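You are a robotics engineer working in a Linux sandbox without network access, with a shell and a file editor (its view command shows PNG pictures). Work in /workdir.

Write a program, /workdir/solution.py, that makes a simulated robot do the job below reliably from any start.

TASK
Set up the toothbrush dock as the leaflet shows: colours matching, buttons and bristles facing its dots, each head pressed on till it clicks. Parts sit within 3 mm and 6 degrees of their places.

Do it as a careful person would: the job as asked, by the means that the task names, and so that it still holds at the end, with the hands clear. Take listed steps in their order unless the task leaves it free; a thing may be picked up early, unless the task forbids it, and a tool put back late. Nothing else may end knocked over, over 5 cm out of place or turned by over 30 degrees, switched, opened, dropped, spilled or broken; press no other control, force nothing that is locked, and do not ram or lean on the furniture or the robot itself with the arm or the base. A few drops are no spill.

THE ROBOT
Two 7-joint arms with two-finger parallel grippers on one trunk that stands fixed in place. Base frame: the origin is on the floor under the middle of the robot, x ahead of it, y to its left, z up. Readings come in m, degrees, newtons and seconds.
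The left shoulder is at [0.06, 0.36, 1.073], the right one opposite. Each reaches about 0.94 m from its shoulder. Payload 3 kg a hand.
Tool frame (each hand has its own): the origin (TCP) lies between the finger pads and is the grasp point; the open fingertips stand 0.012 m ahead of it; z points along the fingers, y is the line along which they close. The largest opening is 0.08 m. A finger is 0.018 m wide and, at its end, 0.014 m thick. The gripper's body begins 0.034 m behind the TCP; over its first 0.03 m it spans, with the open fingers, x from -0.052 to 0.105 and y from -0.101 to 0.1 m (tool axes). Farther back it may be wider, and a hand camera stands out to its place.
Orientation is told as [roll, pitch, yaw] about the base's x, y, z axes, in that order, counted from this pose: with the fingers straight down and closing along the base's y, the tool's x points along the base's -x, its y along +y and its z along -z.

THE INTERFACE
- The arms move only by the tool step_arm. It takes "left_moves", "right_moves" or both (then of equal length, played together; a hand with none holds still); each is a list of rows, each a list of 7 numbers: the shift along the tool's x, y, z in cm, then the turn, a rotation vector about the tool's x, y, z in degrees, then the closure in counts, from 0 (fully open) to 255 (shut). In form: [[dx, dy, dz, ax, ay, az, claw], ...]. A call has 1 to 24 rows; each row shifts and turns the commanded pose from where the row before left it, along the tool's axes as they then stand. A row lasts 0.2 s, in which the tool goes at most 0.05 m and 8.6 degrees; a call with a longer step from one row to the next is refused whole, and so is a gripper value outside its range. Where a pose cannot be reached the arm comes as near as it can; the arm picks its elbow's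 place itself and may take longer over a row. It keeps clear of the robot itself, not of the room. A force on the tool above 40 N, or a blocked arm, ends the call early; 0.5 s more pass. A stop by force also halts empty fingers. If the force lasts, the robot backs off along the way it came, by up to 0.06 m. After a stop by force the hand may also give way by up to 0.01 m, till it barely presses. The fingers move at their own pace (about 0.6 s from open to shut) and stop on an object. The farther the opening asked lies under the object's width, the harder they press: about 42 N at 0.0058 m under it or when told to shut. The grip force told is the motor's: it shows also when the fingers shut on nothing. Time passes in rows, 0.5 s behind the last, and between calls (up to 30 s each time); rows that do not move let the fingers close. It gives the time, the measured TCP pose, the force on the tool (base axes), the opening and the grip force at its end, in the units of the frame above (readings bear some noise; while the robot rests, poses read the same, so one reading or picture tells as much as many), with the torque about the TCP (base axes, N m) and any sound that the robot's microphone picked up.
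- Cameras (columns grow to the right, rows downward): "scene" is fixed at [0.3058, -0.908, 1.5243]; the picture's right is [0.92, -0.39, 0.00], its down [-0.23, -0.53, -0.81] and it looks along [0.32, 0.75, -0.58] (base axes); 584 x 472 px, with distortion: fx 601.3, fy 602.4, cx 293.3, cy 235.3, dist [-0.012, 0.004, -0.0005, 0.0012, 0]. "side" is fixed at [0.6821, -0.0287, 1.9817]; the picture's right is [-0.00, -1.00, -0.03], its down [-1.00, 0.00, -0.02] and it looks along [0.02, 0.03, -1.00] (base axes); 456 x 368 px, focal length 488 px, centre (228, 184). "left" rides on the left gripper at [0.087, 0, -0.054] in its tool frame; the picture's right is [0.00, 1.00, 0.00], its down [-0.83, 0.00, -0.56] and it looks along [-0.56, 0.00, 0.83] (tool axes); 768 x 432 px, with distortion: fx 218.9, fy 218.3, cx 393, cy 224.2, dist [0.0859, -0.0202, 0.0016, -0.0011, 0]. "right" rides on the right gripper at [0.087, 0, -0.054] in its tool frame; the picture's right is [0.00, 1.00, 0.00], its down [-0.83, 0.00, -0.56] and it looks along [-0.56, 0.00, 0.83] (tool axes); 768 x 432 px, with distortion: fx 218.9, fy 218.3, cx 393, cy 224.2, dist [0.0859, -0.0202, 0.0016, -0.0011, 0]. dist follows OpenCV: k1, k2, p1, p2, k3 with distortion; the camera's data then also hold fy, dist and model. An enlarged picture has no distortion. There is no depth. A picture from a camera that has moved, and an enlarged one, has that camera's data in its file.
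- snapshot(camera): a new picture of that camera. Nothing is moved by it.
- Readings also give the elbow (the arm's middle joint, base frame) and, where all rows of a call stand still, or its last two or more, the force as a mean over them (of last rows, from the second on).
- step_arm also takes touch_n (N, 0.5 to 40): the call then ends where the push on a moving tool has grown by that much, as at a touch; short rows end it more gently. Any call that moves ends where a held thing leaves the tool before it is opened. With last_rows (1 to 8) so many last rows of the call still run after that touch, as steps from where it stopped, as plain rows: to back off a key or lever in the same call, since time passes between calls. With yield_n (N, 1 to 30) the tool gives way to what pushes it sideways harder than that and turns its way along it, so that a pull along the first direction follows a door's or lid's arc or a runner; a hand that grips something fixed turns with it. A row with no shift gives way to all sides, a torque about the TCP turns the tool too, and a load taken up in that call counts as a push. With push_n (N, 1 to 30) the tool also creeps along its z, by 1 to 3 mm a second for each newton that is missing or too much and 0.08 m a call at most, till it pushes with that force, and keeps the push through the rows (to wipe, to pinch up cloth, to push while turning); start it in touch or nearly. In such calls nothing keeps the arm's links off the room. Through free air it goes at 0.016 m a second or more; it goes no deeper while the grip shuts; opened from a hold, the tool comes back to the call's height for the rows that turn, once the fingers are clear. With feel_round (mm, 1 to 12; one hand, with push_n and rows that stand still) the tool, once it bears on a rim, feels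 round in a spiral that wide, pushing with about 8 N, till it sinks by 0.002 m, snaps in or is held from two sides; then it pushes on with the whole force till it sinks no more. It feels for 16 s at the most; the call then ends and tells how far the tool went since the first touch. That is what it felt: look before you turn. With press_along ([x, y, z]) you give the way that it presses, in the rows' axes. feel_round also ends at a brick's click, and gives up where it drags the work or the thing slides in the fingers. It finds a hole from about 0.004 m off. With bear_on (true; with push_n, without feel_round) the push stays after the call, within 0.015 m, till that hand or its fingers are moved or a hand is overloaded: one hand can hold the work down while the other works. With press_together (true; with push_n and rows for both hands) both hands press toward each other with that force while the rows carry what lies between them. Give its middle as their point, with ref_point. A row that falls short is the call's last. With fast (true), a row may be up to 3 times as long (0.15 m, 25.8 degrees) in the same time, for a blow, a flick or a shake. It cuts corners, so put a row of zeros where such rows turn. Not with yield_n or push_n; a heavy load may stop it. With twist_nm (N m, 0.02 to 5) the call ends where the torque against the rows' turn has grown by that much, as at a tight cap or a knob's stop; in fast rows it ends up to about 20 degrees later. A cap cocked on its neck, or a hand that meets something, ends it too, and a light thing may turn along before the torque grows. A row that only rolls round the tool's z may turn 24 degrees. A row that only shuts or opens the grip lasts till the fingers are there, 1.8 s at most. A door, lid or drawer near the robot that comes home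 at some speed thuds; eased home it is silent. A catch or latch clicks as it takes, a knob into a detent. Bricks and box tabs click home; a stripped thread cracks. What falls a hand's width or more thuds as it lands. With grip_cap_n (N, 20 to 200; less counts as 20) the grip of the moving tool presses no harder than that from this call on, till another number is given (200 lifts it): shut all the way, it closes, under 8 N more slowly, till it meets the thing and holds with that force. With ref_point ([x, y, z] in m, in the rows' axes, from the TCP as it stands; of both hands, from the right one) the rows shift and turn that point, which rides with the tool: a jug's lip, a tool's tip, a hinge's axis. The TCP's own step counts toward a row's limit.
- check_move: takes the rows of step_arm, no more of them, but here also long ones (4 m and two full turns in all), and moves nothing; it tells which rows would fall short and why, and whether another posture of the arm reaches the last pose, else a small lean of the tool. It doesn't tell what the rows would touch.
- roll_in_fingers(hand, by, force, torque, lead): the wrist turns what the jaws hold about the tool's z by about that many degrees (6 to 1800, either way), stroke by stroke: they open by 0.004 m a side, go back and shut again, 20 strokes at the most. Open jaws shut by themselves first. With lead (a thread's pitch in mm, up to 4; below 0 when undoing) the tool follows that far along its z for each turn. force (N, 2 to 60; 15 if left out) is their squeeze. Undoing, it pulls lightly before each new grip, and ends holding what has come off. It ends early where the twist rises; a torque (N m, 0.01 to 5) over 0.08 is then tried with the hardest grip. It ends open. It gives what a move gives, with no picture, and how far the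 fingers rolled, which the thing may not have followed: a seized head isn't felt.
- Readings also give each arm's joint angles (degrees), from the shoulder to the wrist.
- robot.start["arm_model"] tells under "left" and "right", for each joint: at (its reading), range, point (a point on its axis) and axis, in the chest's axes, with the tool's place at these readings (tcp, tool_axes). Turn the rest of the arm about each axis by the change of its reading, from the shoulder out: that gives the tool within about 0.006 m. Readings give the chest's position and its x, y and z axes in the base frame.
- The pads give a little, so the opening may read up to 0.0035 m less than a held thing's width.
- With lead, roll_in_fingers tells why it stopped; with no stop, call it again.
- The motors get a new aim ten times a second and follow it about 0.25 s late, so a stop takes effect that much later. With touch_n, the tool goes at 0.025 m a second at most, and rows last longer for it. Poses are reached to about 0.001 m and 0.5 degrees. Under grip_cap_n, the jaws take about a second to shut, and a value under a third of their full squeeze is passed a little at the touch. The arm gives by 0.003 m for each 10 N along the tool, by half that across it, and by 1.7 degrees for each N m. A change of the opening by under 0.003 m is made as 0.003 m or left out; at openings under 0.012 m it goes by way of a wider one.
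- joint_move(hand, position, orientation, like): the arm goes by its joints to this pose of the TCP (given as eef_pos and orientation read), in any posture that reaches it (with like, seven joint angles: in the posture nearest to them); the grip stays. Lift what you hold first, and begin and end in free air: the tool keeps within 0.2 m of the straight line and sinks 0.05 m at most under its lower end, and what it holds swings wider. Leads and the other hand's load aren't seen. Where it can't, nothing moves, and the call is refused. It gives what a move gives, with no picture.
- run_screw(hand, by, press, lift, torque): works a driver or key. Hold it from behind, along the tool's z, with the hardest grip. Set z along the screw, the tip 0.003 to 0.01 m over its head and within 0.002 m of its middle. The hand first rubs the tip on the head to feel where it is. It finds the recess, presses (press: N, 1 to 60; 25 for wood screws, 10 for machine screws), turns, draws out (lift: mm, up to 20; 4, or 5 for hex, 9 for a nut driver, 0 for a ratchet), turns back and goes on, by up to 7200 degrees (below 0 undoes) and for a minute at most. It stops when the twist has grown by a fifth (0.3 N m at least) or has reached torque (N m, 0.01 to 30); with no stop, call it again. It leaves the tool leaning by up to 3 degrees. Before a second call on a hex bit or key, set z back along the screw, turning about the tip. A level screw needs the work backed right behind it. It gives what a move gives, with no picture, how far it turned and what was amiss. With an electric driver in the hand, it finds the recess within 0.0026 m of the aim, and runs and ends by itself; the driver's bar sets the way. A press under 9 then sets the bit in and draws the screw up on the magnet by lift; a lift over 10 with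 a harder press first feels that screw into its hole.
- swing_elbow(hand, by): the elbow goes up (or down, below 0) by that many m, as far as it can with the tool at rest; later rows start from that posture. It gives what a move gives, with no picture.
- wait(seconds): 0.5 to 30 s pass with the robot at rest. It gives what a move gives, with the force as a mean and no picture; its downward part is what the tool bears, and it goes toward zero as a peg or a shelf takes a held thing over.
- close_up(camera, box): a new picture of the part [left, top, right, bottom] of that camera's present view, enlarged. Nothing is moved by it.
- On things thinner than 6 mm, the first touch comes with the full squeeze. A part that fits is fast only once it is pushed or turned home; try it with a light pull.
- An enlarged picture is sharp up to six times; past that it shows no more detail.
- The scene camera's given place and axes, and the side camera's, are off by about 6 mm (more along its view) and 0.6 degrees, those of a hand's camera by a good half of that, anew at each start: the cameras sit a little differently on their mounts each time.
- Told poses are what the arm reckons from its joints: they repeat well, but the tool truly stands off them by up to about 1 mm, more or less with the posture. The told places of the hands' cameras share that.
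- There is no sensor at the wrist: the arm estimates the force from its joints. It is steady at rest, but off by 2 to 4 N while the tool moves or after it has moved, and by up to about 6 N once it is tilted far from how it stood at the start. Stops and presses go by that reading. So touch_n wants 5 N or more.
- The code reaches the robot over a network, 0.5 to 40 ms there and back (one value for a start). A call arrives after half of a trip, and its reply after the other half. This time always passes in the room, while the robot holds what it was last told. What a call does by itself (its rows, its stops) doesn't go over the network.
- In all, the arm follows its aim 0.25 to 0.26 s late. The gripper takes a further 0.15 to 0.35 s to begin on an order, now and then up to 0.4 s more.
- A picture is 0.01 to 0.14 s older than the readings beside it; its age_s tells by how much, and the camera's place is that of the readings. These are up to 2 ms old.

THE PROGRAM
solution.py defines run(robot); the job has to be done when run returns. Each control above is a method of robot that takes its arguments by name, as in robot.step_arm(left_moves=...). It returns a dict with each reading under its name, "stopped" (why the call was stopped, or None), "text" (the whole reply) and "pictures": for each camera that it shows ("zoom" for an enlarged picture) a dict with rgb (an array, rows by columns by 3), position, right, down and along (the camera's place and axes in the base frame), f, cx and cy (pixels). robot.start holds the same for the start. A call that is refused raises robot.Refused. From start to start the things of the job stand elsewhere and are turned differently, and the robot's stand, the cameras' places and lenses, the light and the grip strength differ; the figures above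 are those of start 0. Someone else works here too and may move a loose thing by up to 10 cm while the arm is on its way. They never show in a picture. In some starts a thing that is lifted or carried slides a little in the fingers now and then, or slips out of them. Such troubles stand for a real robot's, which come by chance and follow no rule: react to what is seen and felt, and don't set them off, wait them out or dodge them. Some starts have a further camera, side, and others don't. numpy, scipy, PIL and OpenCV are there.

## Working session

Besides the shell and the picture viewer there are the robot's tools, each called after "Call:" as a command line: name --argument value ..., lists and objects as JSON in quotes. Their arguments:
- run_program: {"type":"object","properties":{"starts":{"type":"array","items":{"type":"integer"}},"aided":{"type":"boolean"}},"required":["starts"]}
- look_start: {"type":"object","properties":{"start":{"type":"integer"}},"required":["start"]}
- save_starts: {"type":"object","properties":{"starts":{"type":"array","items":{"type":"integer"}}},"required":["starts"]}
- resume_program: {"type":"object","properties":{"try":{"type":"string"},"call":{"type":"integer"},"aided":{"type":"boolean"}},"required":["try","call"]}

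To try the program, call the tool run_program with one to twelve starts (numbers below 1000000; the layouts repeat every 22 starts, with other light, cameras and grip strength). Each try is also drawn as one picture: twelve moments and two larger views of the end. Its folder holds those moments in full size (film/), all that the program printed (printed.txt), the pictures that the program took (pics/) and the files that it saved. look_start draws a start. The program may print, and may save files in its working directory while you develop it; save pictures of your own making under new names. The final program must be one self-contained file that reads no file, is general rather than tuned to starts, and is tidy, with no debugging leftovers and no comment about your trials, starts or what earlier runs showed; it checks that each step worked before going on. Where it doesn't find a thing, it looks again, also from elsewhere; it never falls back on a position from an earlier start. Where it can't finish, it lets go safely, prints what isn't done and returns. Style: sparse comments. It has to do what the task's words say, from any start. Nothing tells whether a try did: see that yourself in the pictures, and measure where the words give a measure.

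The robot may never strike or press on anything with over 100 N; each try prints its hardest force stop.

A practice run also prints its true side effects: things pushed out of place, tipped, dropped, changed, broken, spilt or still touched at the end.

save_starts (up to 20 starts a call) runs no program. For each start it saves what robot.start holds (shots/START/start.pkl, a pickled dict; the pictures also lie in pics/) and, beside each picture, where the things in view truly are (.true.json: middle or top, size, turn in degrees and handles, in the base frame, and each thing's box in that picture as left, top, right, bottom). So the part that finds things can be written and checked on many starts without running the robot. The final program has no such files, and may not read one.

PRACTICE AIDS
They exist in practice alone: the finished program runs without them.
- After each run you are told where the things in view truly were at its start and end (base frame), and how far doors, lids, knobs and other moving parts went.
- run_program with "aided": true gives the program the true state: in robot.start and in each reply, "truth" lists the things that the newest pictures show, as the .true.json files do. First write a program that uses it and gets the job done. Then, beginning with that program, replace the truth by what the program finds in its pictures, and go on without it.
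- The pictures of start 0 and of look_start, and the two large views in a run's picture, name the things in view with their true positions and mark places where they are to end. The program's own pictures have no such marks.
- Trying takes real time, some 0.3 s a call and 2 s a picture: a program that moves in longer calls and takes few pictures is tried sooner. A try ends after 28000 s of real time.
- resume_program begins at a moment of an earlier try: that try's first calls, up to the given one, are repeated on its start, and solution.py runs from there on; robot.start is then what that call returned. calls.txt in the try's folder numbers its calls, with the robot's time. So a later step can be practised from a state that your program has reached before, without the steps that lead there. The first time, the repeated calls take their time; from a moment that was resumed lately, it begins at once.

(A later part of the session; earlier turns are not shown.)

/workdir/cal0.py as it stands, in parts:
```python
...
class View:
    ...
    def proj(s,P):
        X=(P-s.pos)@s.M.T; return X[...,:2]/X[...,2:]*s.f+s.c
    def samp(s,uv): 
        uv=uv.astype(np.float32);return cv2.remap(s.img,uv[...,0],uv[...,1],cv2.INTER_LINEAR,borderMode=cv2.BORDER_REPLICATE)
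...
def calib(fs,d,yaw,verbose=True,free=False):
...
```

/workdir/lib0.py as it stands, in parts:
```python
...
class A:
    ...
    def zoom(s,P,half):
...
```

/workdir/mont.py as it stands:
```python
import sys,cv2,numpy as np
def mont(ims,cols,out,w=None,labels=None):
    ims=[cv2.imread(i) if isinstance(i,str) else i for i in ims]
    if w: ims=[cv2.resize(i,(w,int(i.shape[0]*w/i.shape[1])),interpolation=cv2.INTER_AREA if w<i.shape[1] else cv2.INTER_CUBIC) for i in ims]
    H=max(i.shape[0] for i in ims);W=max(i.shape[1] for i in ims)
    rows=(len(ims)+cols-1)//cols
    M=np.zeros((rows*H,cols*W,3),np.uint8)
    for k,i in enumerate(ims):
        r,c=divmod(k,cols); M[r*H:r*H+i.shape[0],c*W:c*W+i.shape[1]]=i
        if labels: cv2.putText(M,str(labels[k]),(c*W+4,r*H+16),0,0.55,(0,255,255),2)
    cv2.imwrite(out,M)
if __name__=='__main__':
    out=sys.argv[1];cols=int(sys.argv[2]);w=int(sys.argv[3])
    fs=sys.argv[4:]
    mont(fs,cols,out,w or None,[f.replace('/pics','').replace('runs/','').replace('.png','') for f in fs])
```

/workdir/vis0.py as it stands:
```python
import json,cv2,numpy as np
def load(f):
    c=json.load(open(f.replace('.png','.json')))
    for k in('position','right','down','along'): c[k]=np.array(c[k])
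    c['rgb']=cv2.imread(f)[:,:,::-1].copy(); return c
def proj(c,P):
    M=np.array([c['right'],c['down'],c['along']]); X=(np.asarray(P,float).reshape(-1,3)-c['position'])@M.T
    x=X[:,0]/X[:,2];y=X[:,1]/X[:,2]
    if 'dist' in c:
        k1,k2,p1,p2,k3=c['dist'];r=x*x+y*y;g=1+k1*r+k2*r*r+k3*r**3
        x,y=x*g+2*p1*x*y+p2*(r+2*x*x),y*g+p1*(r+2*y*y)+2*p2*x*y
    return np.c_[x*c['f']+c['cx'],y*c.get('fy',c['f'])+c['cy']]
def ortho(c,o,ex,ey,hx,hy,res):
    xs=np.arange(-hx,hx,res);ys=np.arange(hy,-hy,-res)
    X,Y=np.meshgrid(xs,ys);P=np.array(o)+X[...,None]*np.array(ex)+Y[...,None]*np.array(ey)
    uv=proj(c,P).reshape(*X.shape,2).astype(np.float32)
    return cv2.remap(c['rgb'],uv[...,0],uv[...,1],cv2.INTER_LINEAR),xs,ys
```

View /workdir/pics/a.png

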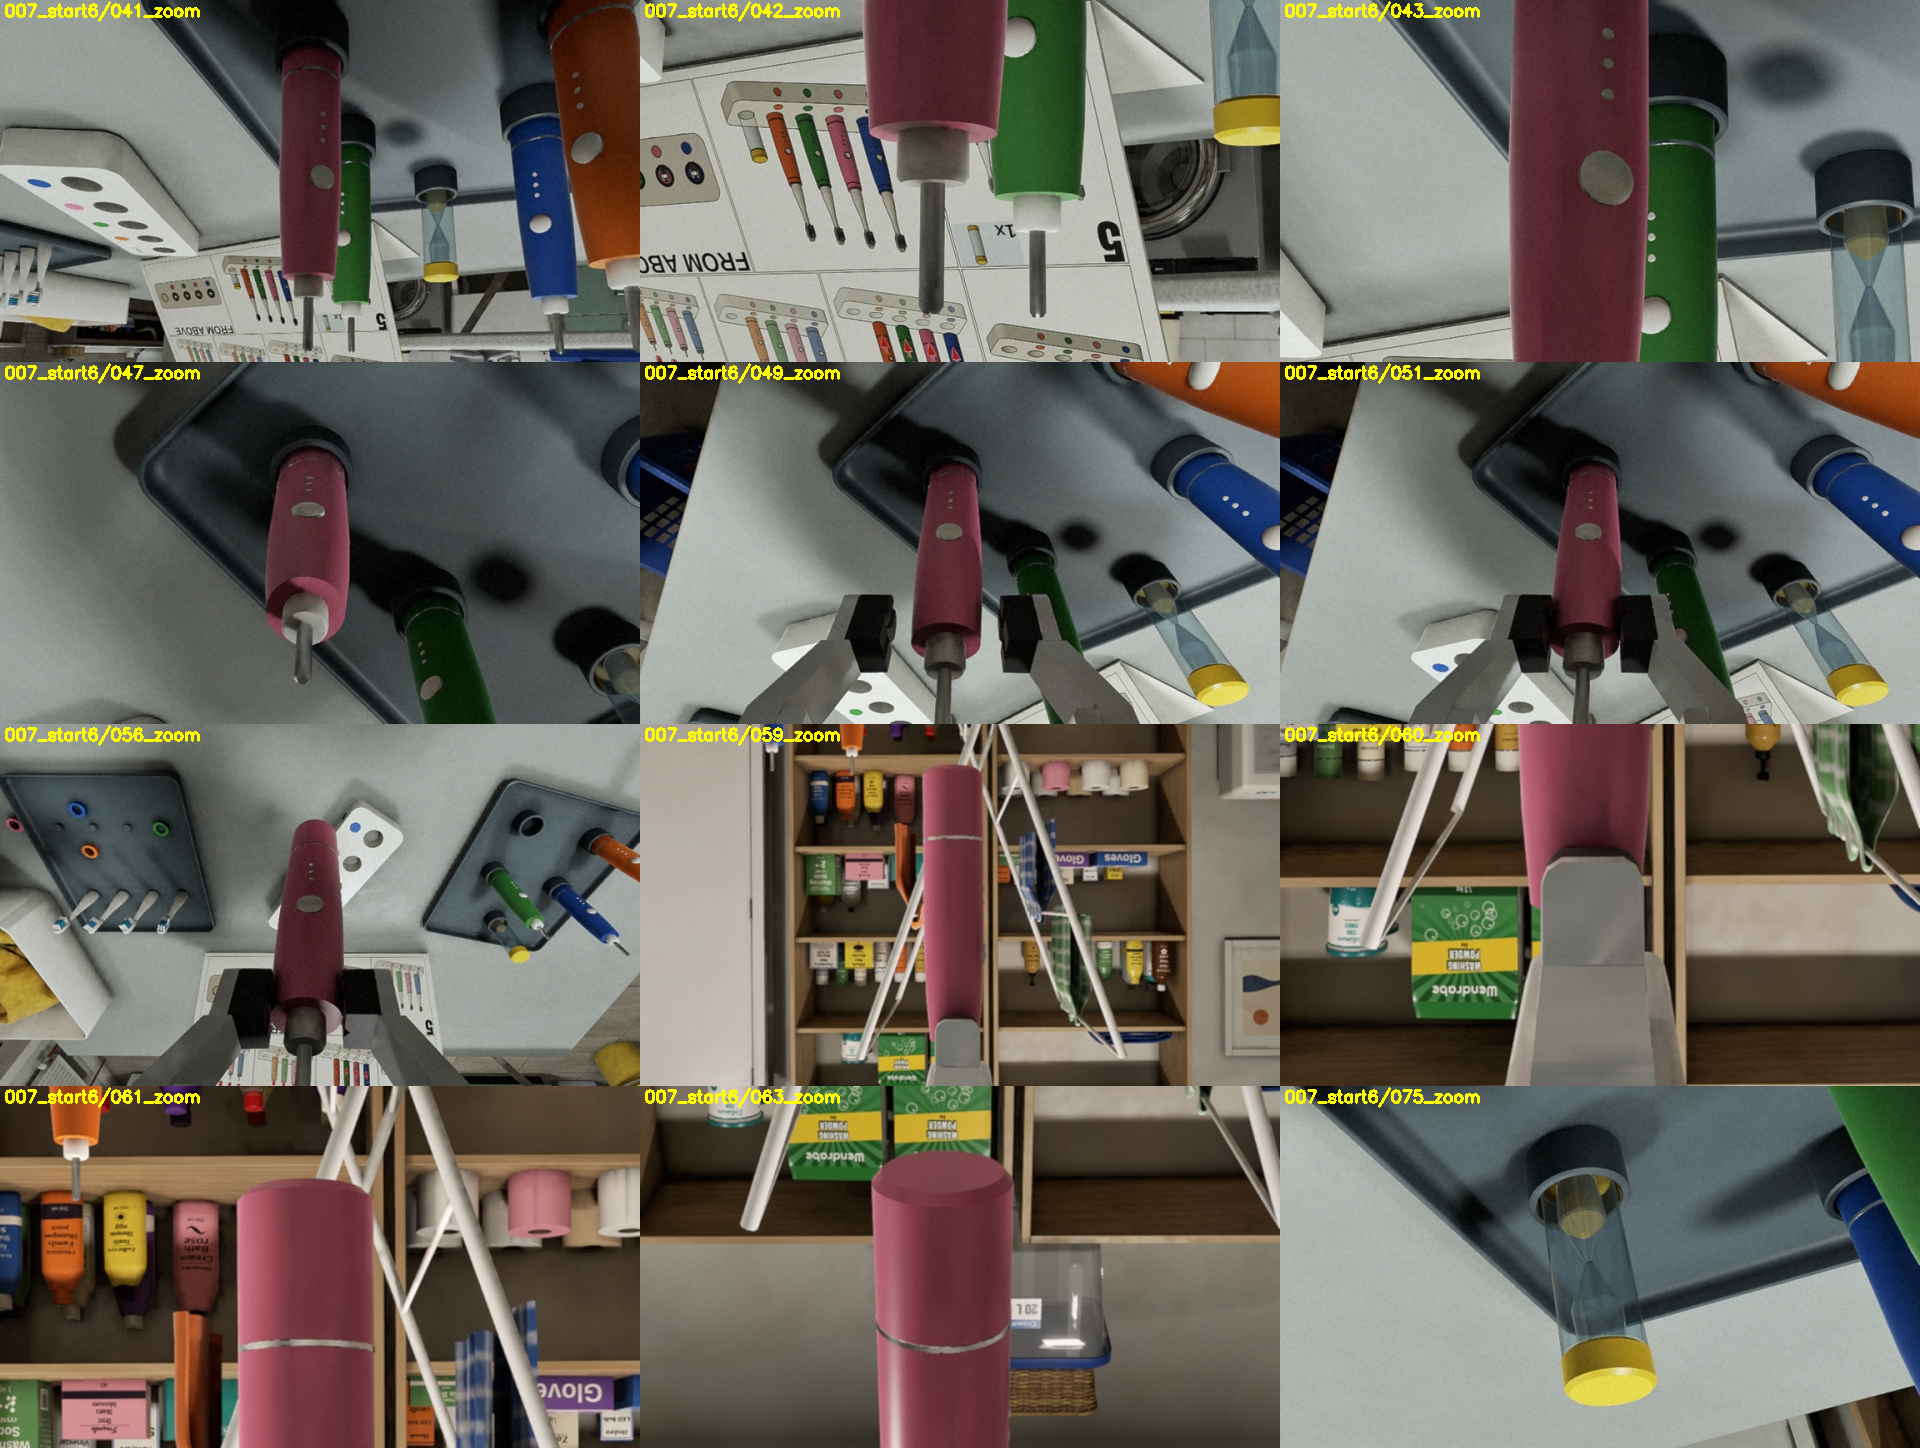

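View /workdir/pics/b.png

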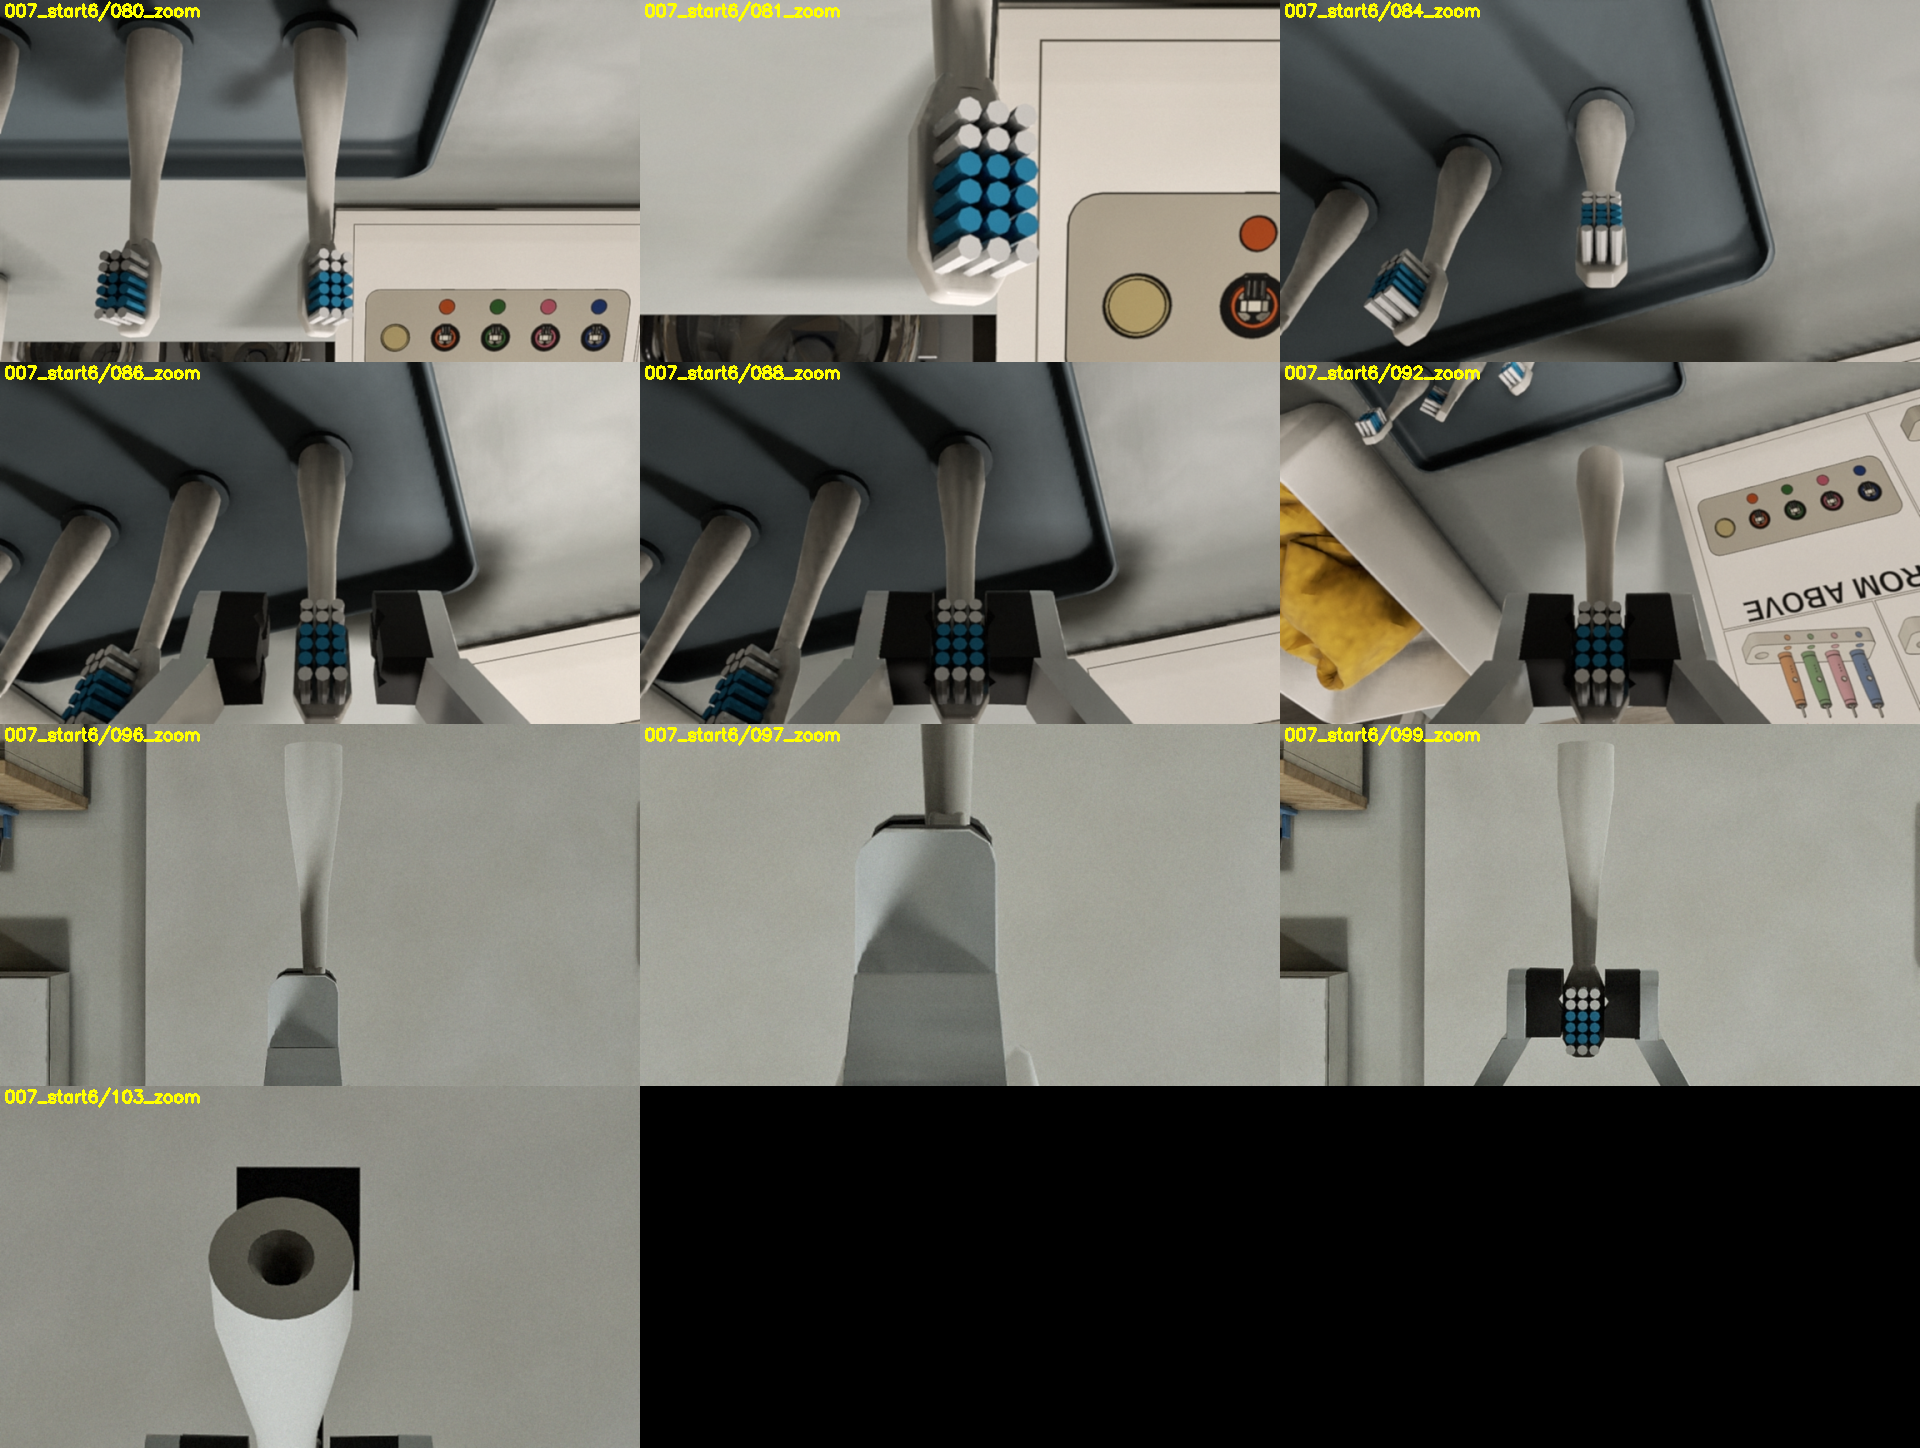

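```bash
cd /workdir; cat > m1.py <<'E'
from cal0 import *
fs=sorted(glob.glob('runs/007_start6/pics/*zoom.png'))
xl=calib(fs[:6],[0.737,0.02,0.755],-33,False);xr=calib(fs[6:12],[0.737,0.02,0.755],-33,False)
def side(n,m,o,hx,z0,z1,res=0.0001,step=5):
    v=View(load(f'runs/007_start6/pics/{n}_zoom.png'),m[:6]);o=np.array(o)
    d=o-v.pos;d[2]=0;d/=np.linalg.norm(d);ex=np.cross(d,[0,0,1])
    xs=np.arange(-hx,hx,res);zs=np.arange(z1,z0,-res);X,Z=np.meshgrid(xs,zs)
    im=np.clip(v.samp(v.proj(o+X[...,None]*ex+Z[...,None]*[0,0,1]))*1.3,0,255).astype(np.uint8)
    for x in range(-15,16,5):
        u=int((x/1000+hx)/res);im[::3,u]=(0,255,0)
    for z in range(int(z0*1000)//5*5+5,int(z1*1000),step):
        w=int((z1-z/1000)/res);im[w,::3]=(0,255,0);cv2.putText(im,str(z),(2,w-2),0,0.45,(255,255,0))
    return im[:,:,::-1]
from mont import mont
mont([side('041',xl,[0.6435,0.291,0.746],.02,0,.155,.00013),side('042',xl,[0.6435,0.291,0.746],.02,0,.155,.00013),side('059',xr,[0.552,0.0,1.0997-.1183],.02,-.005,.15,.00013),
side('096',xl,[0.5493,0.001,1.101-.0742],.02,-.005,.15,.00013),side('099',xl,[0.5495,0.0006,1.1007-.0742],.02,-.005,.15,.00013),side('075',xl,[0.821,0.304,0.746],.02,-.005,.15,.00013)],6,'pics/a.png')
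E
python3 m1.py
```

```text
cam [4.71 1.11 1.42] [-0.05  0.04  0.14] dock [ 0.65 -1.32  0.45] -0.53 [] rms [0.41, 0.64, 0.56, 0.46, 0.42, 0.43]
cam [-0.43 -0.15  1.16] [ 0.22 -0.18 -0.08] dock [ 0.7  -0.38  0.03] -0.53 [] rms [0.54, 0.55, 0.54, 0.63, 0.55, 0.46]
```

View /workdir/pics/a.png

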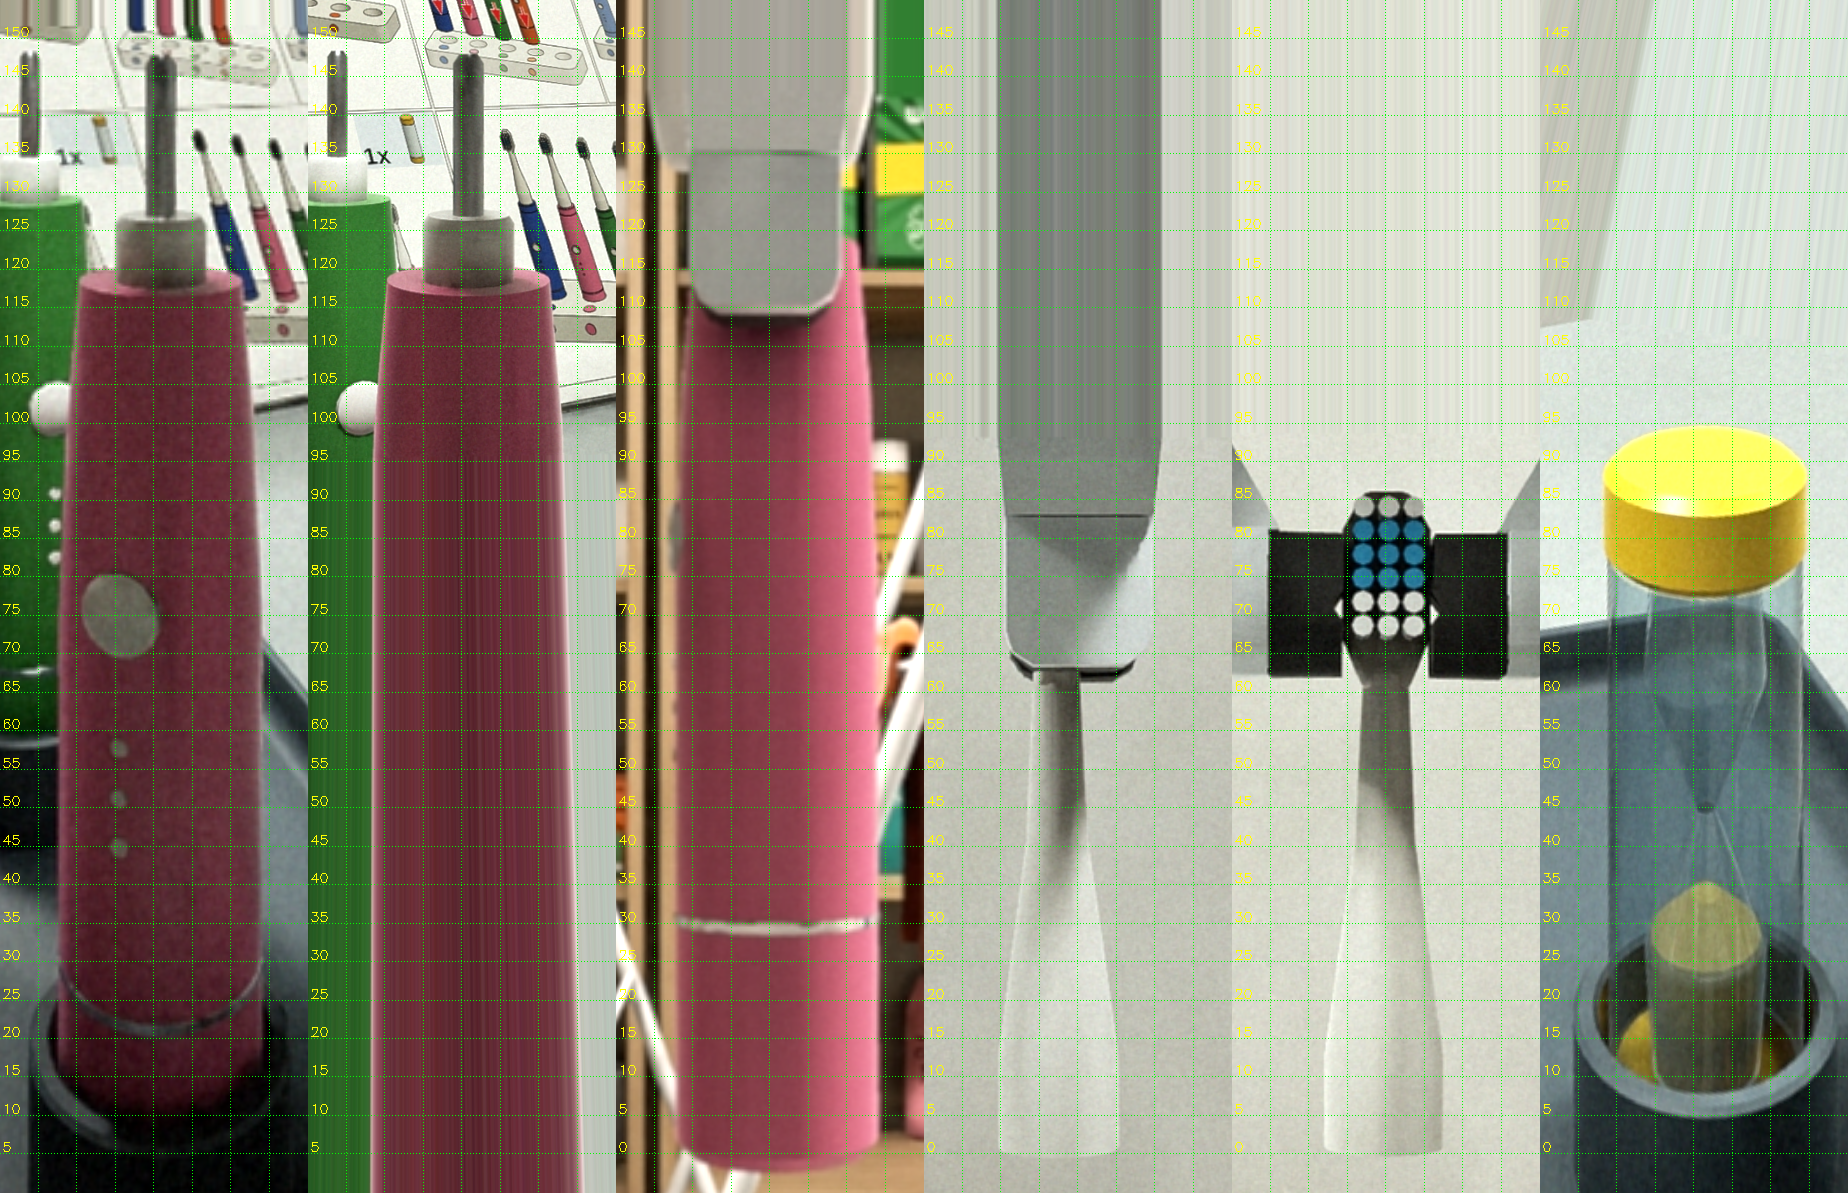

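```bash
cd /workdir; python3 mont.py pics/a.png 3 620 shots/{1,2,7,16,19,0}/pics/000_left.png shots/{1,2,7,16,19,13}/pics/000_side.png; python3 - <<'E'
import json,glob,pickle
for s in range(20):
    st=pickle.load(open(f'shots/{s}/start.pkl','rb'))
    o={}
    for f in glob.glob(f'shots/{s}/pics/*.true.json'):
        for t in json.load(open(f))['things']:
            if not any(k in t['name'] for k in('ring','handle','head','timer','dock')): o[t['name']]=t['centre']
    print(s,st['left_joint angles'],st['left_elbow'],st['right_joint angles'],o)
E
```

```text
0 [13.6, -9.0, 5.0, 128.3, 0.9, 60.7, 18.1] [0.089, 0.345, 1.3978] [-38.3, -20.1, -3.3, 144.7, -1.5, 55.4, -40.7] {}
1 [-31.1, 3.2, -2.0, 124.9, 0.2, 52.0, -33.2] [0.144, 0.4141, 1.3841] [0.2, -16.7, 3.1, 132.8, 1.0, 63.9, 2.7] {'clothes airer': [0.5, 0.9, 0.649]}
2 [-58.7, 19.9, 18.0, 95.2, -6.6, 66.0, -38.9] [0.176, 0.5018, 1.3431] [6.0, -9.4, 5.5, 142.3, 1.2, 47.1, 10.7] {}
3 [9.5, 8.5, 5.2, 119.1, -1.0, 52.4, 15.1] [0.1851, 0.3322, 1.373] [11.7, -6.2, 5.5, 124.7, 0.7, 61.4, 16.9] {}
4 [5.1, -1.0, 7.4, 116.1, 0.1, 64.9, 12.4] [0.135, 0.343, 1.3899] [5.5, 1.7, 2.0, 116.6, -0.1, 61.6, 7.5] {}
5 [1.5, -13.2, 6.0, 130.0, 1.5, 63.2, 6.7] [0.0671, 0.3511, 1.3991] [11.3, 15.7, 4.5, 100.8, -1.4, 63.5, 16.3] {}
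6 [8.8, -1.0, 5.5, 127.4, 0.1, 53.5, 14.2] [0.1348, 0.3401, 1.3899] [5.5, -3.1, 1.9, 127.7, 0.1, 55.4, 7.3] {}
7 [-43.6, 22.1, 3.5, 99.7, -1.5, 58.2, -39.5] [0.2049, 0.491, 1.335] [5.1, -6.2, 4.4, 134.6, 0.6, 51.5, 9.1] {'clothes airer': [0.5, 0.95, 0.649]}
8 [7.7, 3.6, 5.0, 113.0, -0.4, 63.5, 12.8] [0.16, 0.339, 1.3829] [8.7, -17.3, 8.4, 137.3, 2.9, 59.7, 15.3] {}
9 [13.7, 16.9, 7.0, 94.3, -2.1, 69.0, 21.2] [0.2228, 0.3099, 1.3519] [-0.3, -11.5, 4.4, 140.2, 1.1, 51.3, 3.4] {}
10 [1.3, -4.2, -0.3, 120.8, 0.0, 63.5, 0.9] [0.119, 0.3587, 1.3941] [11.1, 13.8, 4.5, 97.7, -1.1, 68.6, 15.9] {}
11 [9.9, 7.7, 4.4, 113.6, -0.7, 58.7, 14.6] [0.181, 0.3319, 1.3751] [-3.3, -8.6, 0.3, 141.1, 0.1, 47.5, -3.0] {}
12 [9.6, -15.6, 8.7, 138.1, 2.8, 57.4, 16.4] [0.051, 0.3489, 1.3989] [6.9, -8.2, 5.2, 128.2, 0.9, 60.0, 11.6] {}
13 [13.2, 15.1, 5.1, 96.6, -1.6, 68.5, 18.7] [0.2159, 0.316, 1.3569] [-51.5, -19.5, 0.3, 145.0, 0.3, 54.6, -51.8] {}
14 [22.3, -4.0, 5.0, 122.5, 0.4, 61.5, 27.1] [0.1129, 0.3311, 1.3939] [-50.6, -15.6, 1.0, 148.5, 0.4, 47.2, -49.9] {}
15 [3.8, 3.1, 3.4, 111.7, -0.2, 65.2, 7.3] [0.159, 0.349, 1.384] [-42.5, -17.5, 0.7, 147.2, 0.3, 50.2, -42.2] {}
16 [-45.5, 22.4, 3.6, 99.9, -1.5, 57.7, -41.4] [0.2019, 0.4972, 1.3339] [5.6, 2.3, 3.6, 124.1, -0.2, 53.5, 9.3] {'clothes airer': [0.55, 1.0, 0.649]}
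17 [18.1, 17.1, 3.9, 103.3, -1.3, 59.6, 22.5] [0.2209, 0.3009, 1.3511] [-5.4, -12.7, -0.4, 133.6, -0.1, 59.1, -5.7] {}
18 [17.3, 8.5, 3.0, 114.9, -0.5, 56.6, 20.6] [0.181, 0.318, 1.3732] [4.2, -20.3, 4.6, 141.6, 1.9, 58.7, 7.5] {}
19 [-54.8, 20.3, 11.3, 96.9, -4.4, 63.3, -42.1] [0.181, 0.502, 1.3411] [7.2, -14.1, 7.4, 130.6, 2.0, 63.5, 13.4] {'clothes airer': [0.55, 1.0, 0.649]}
```

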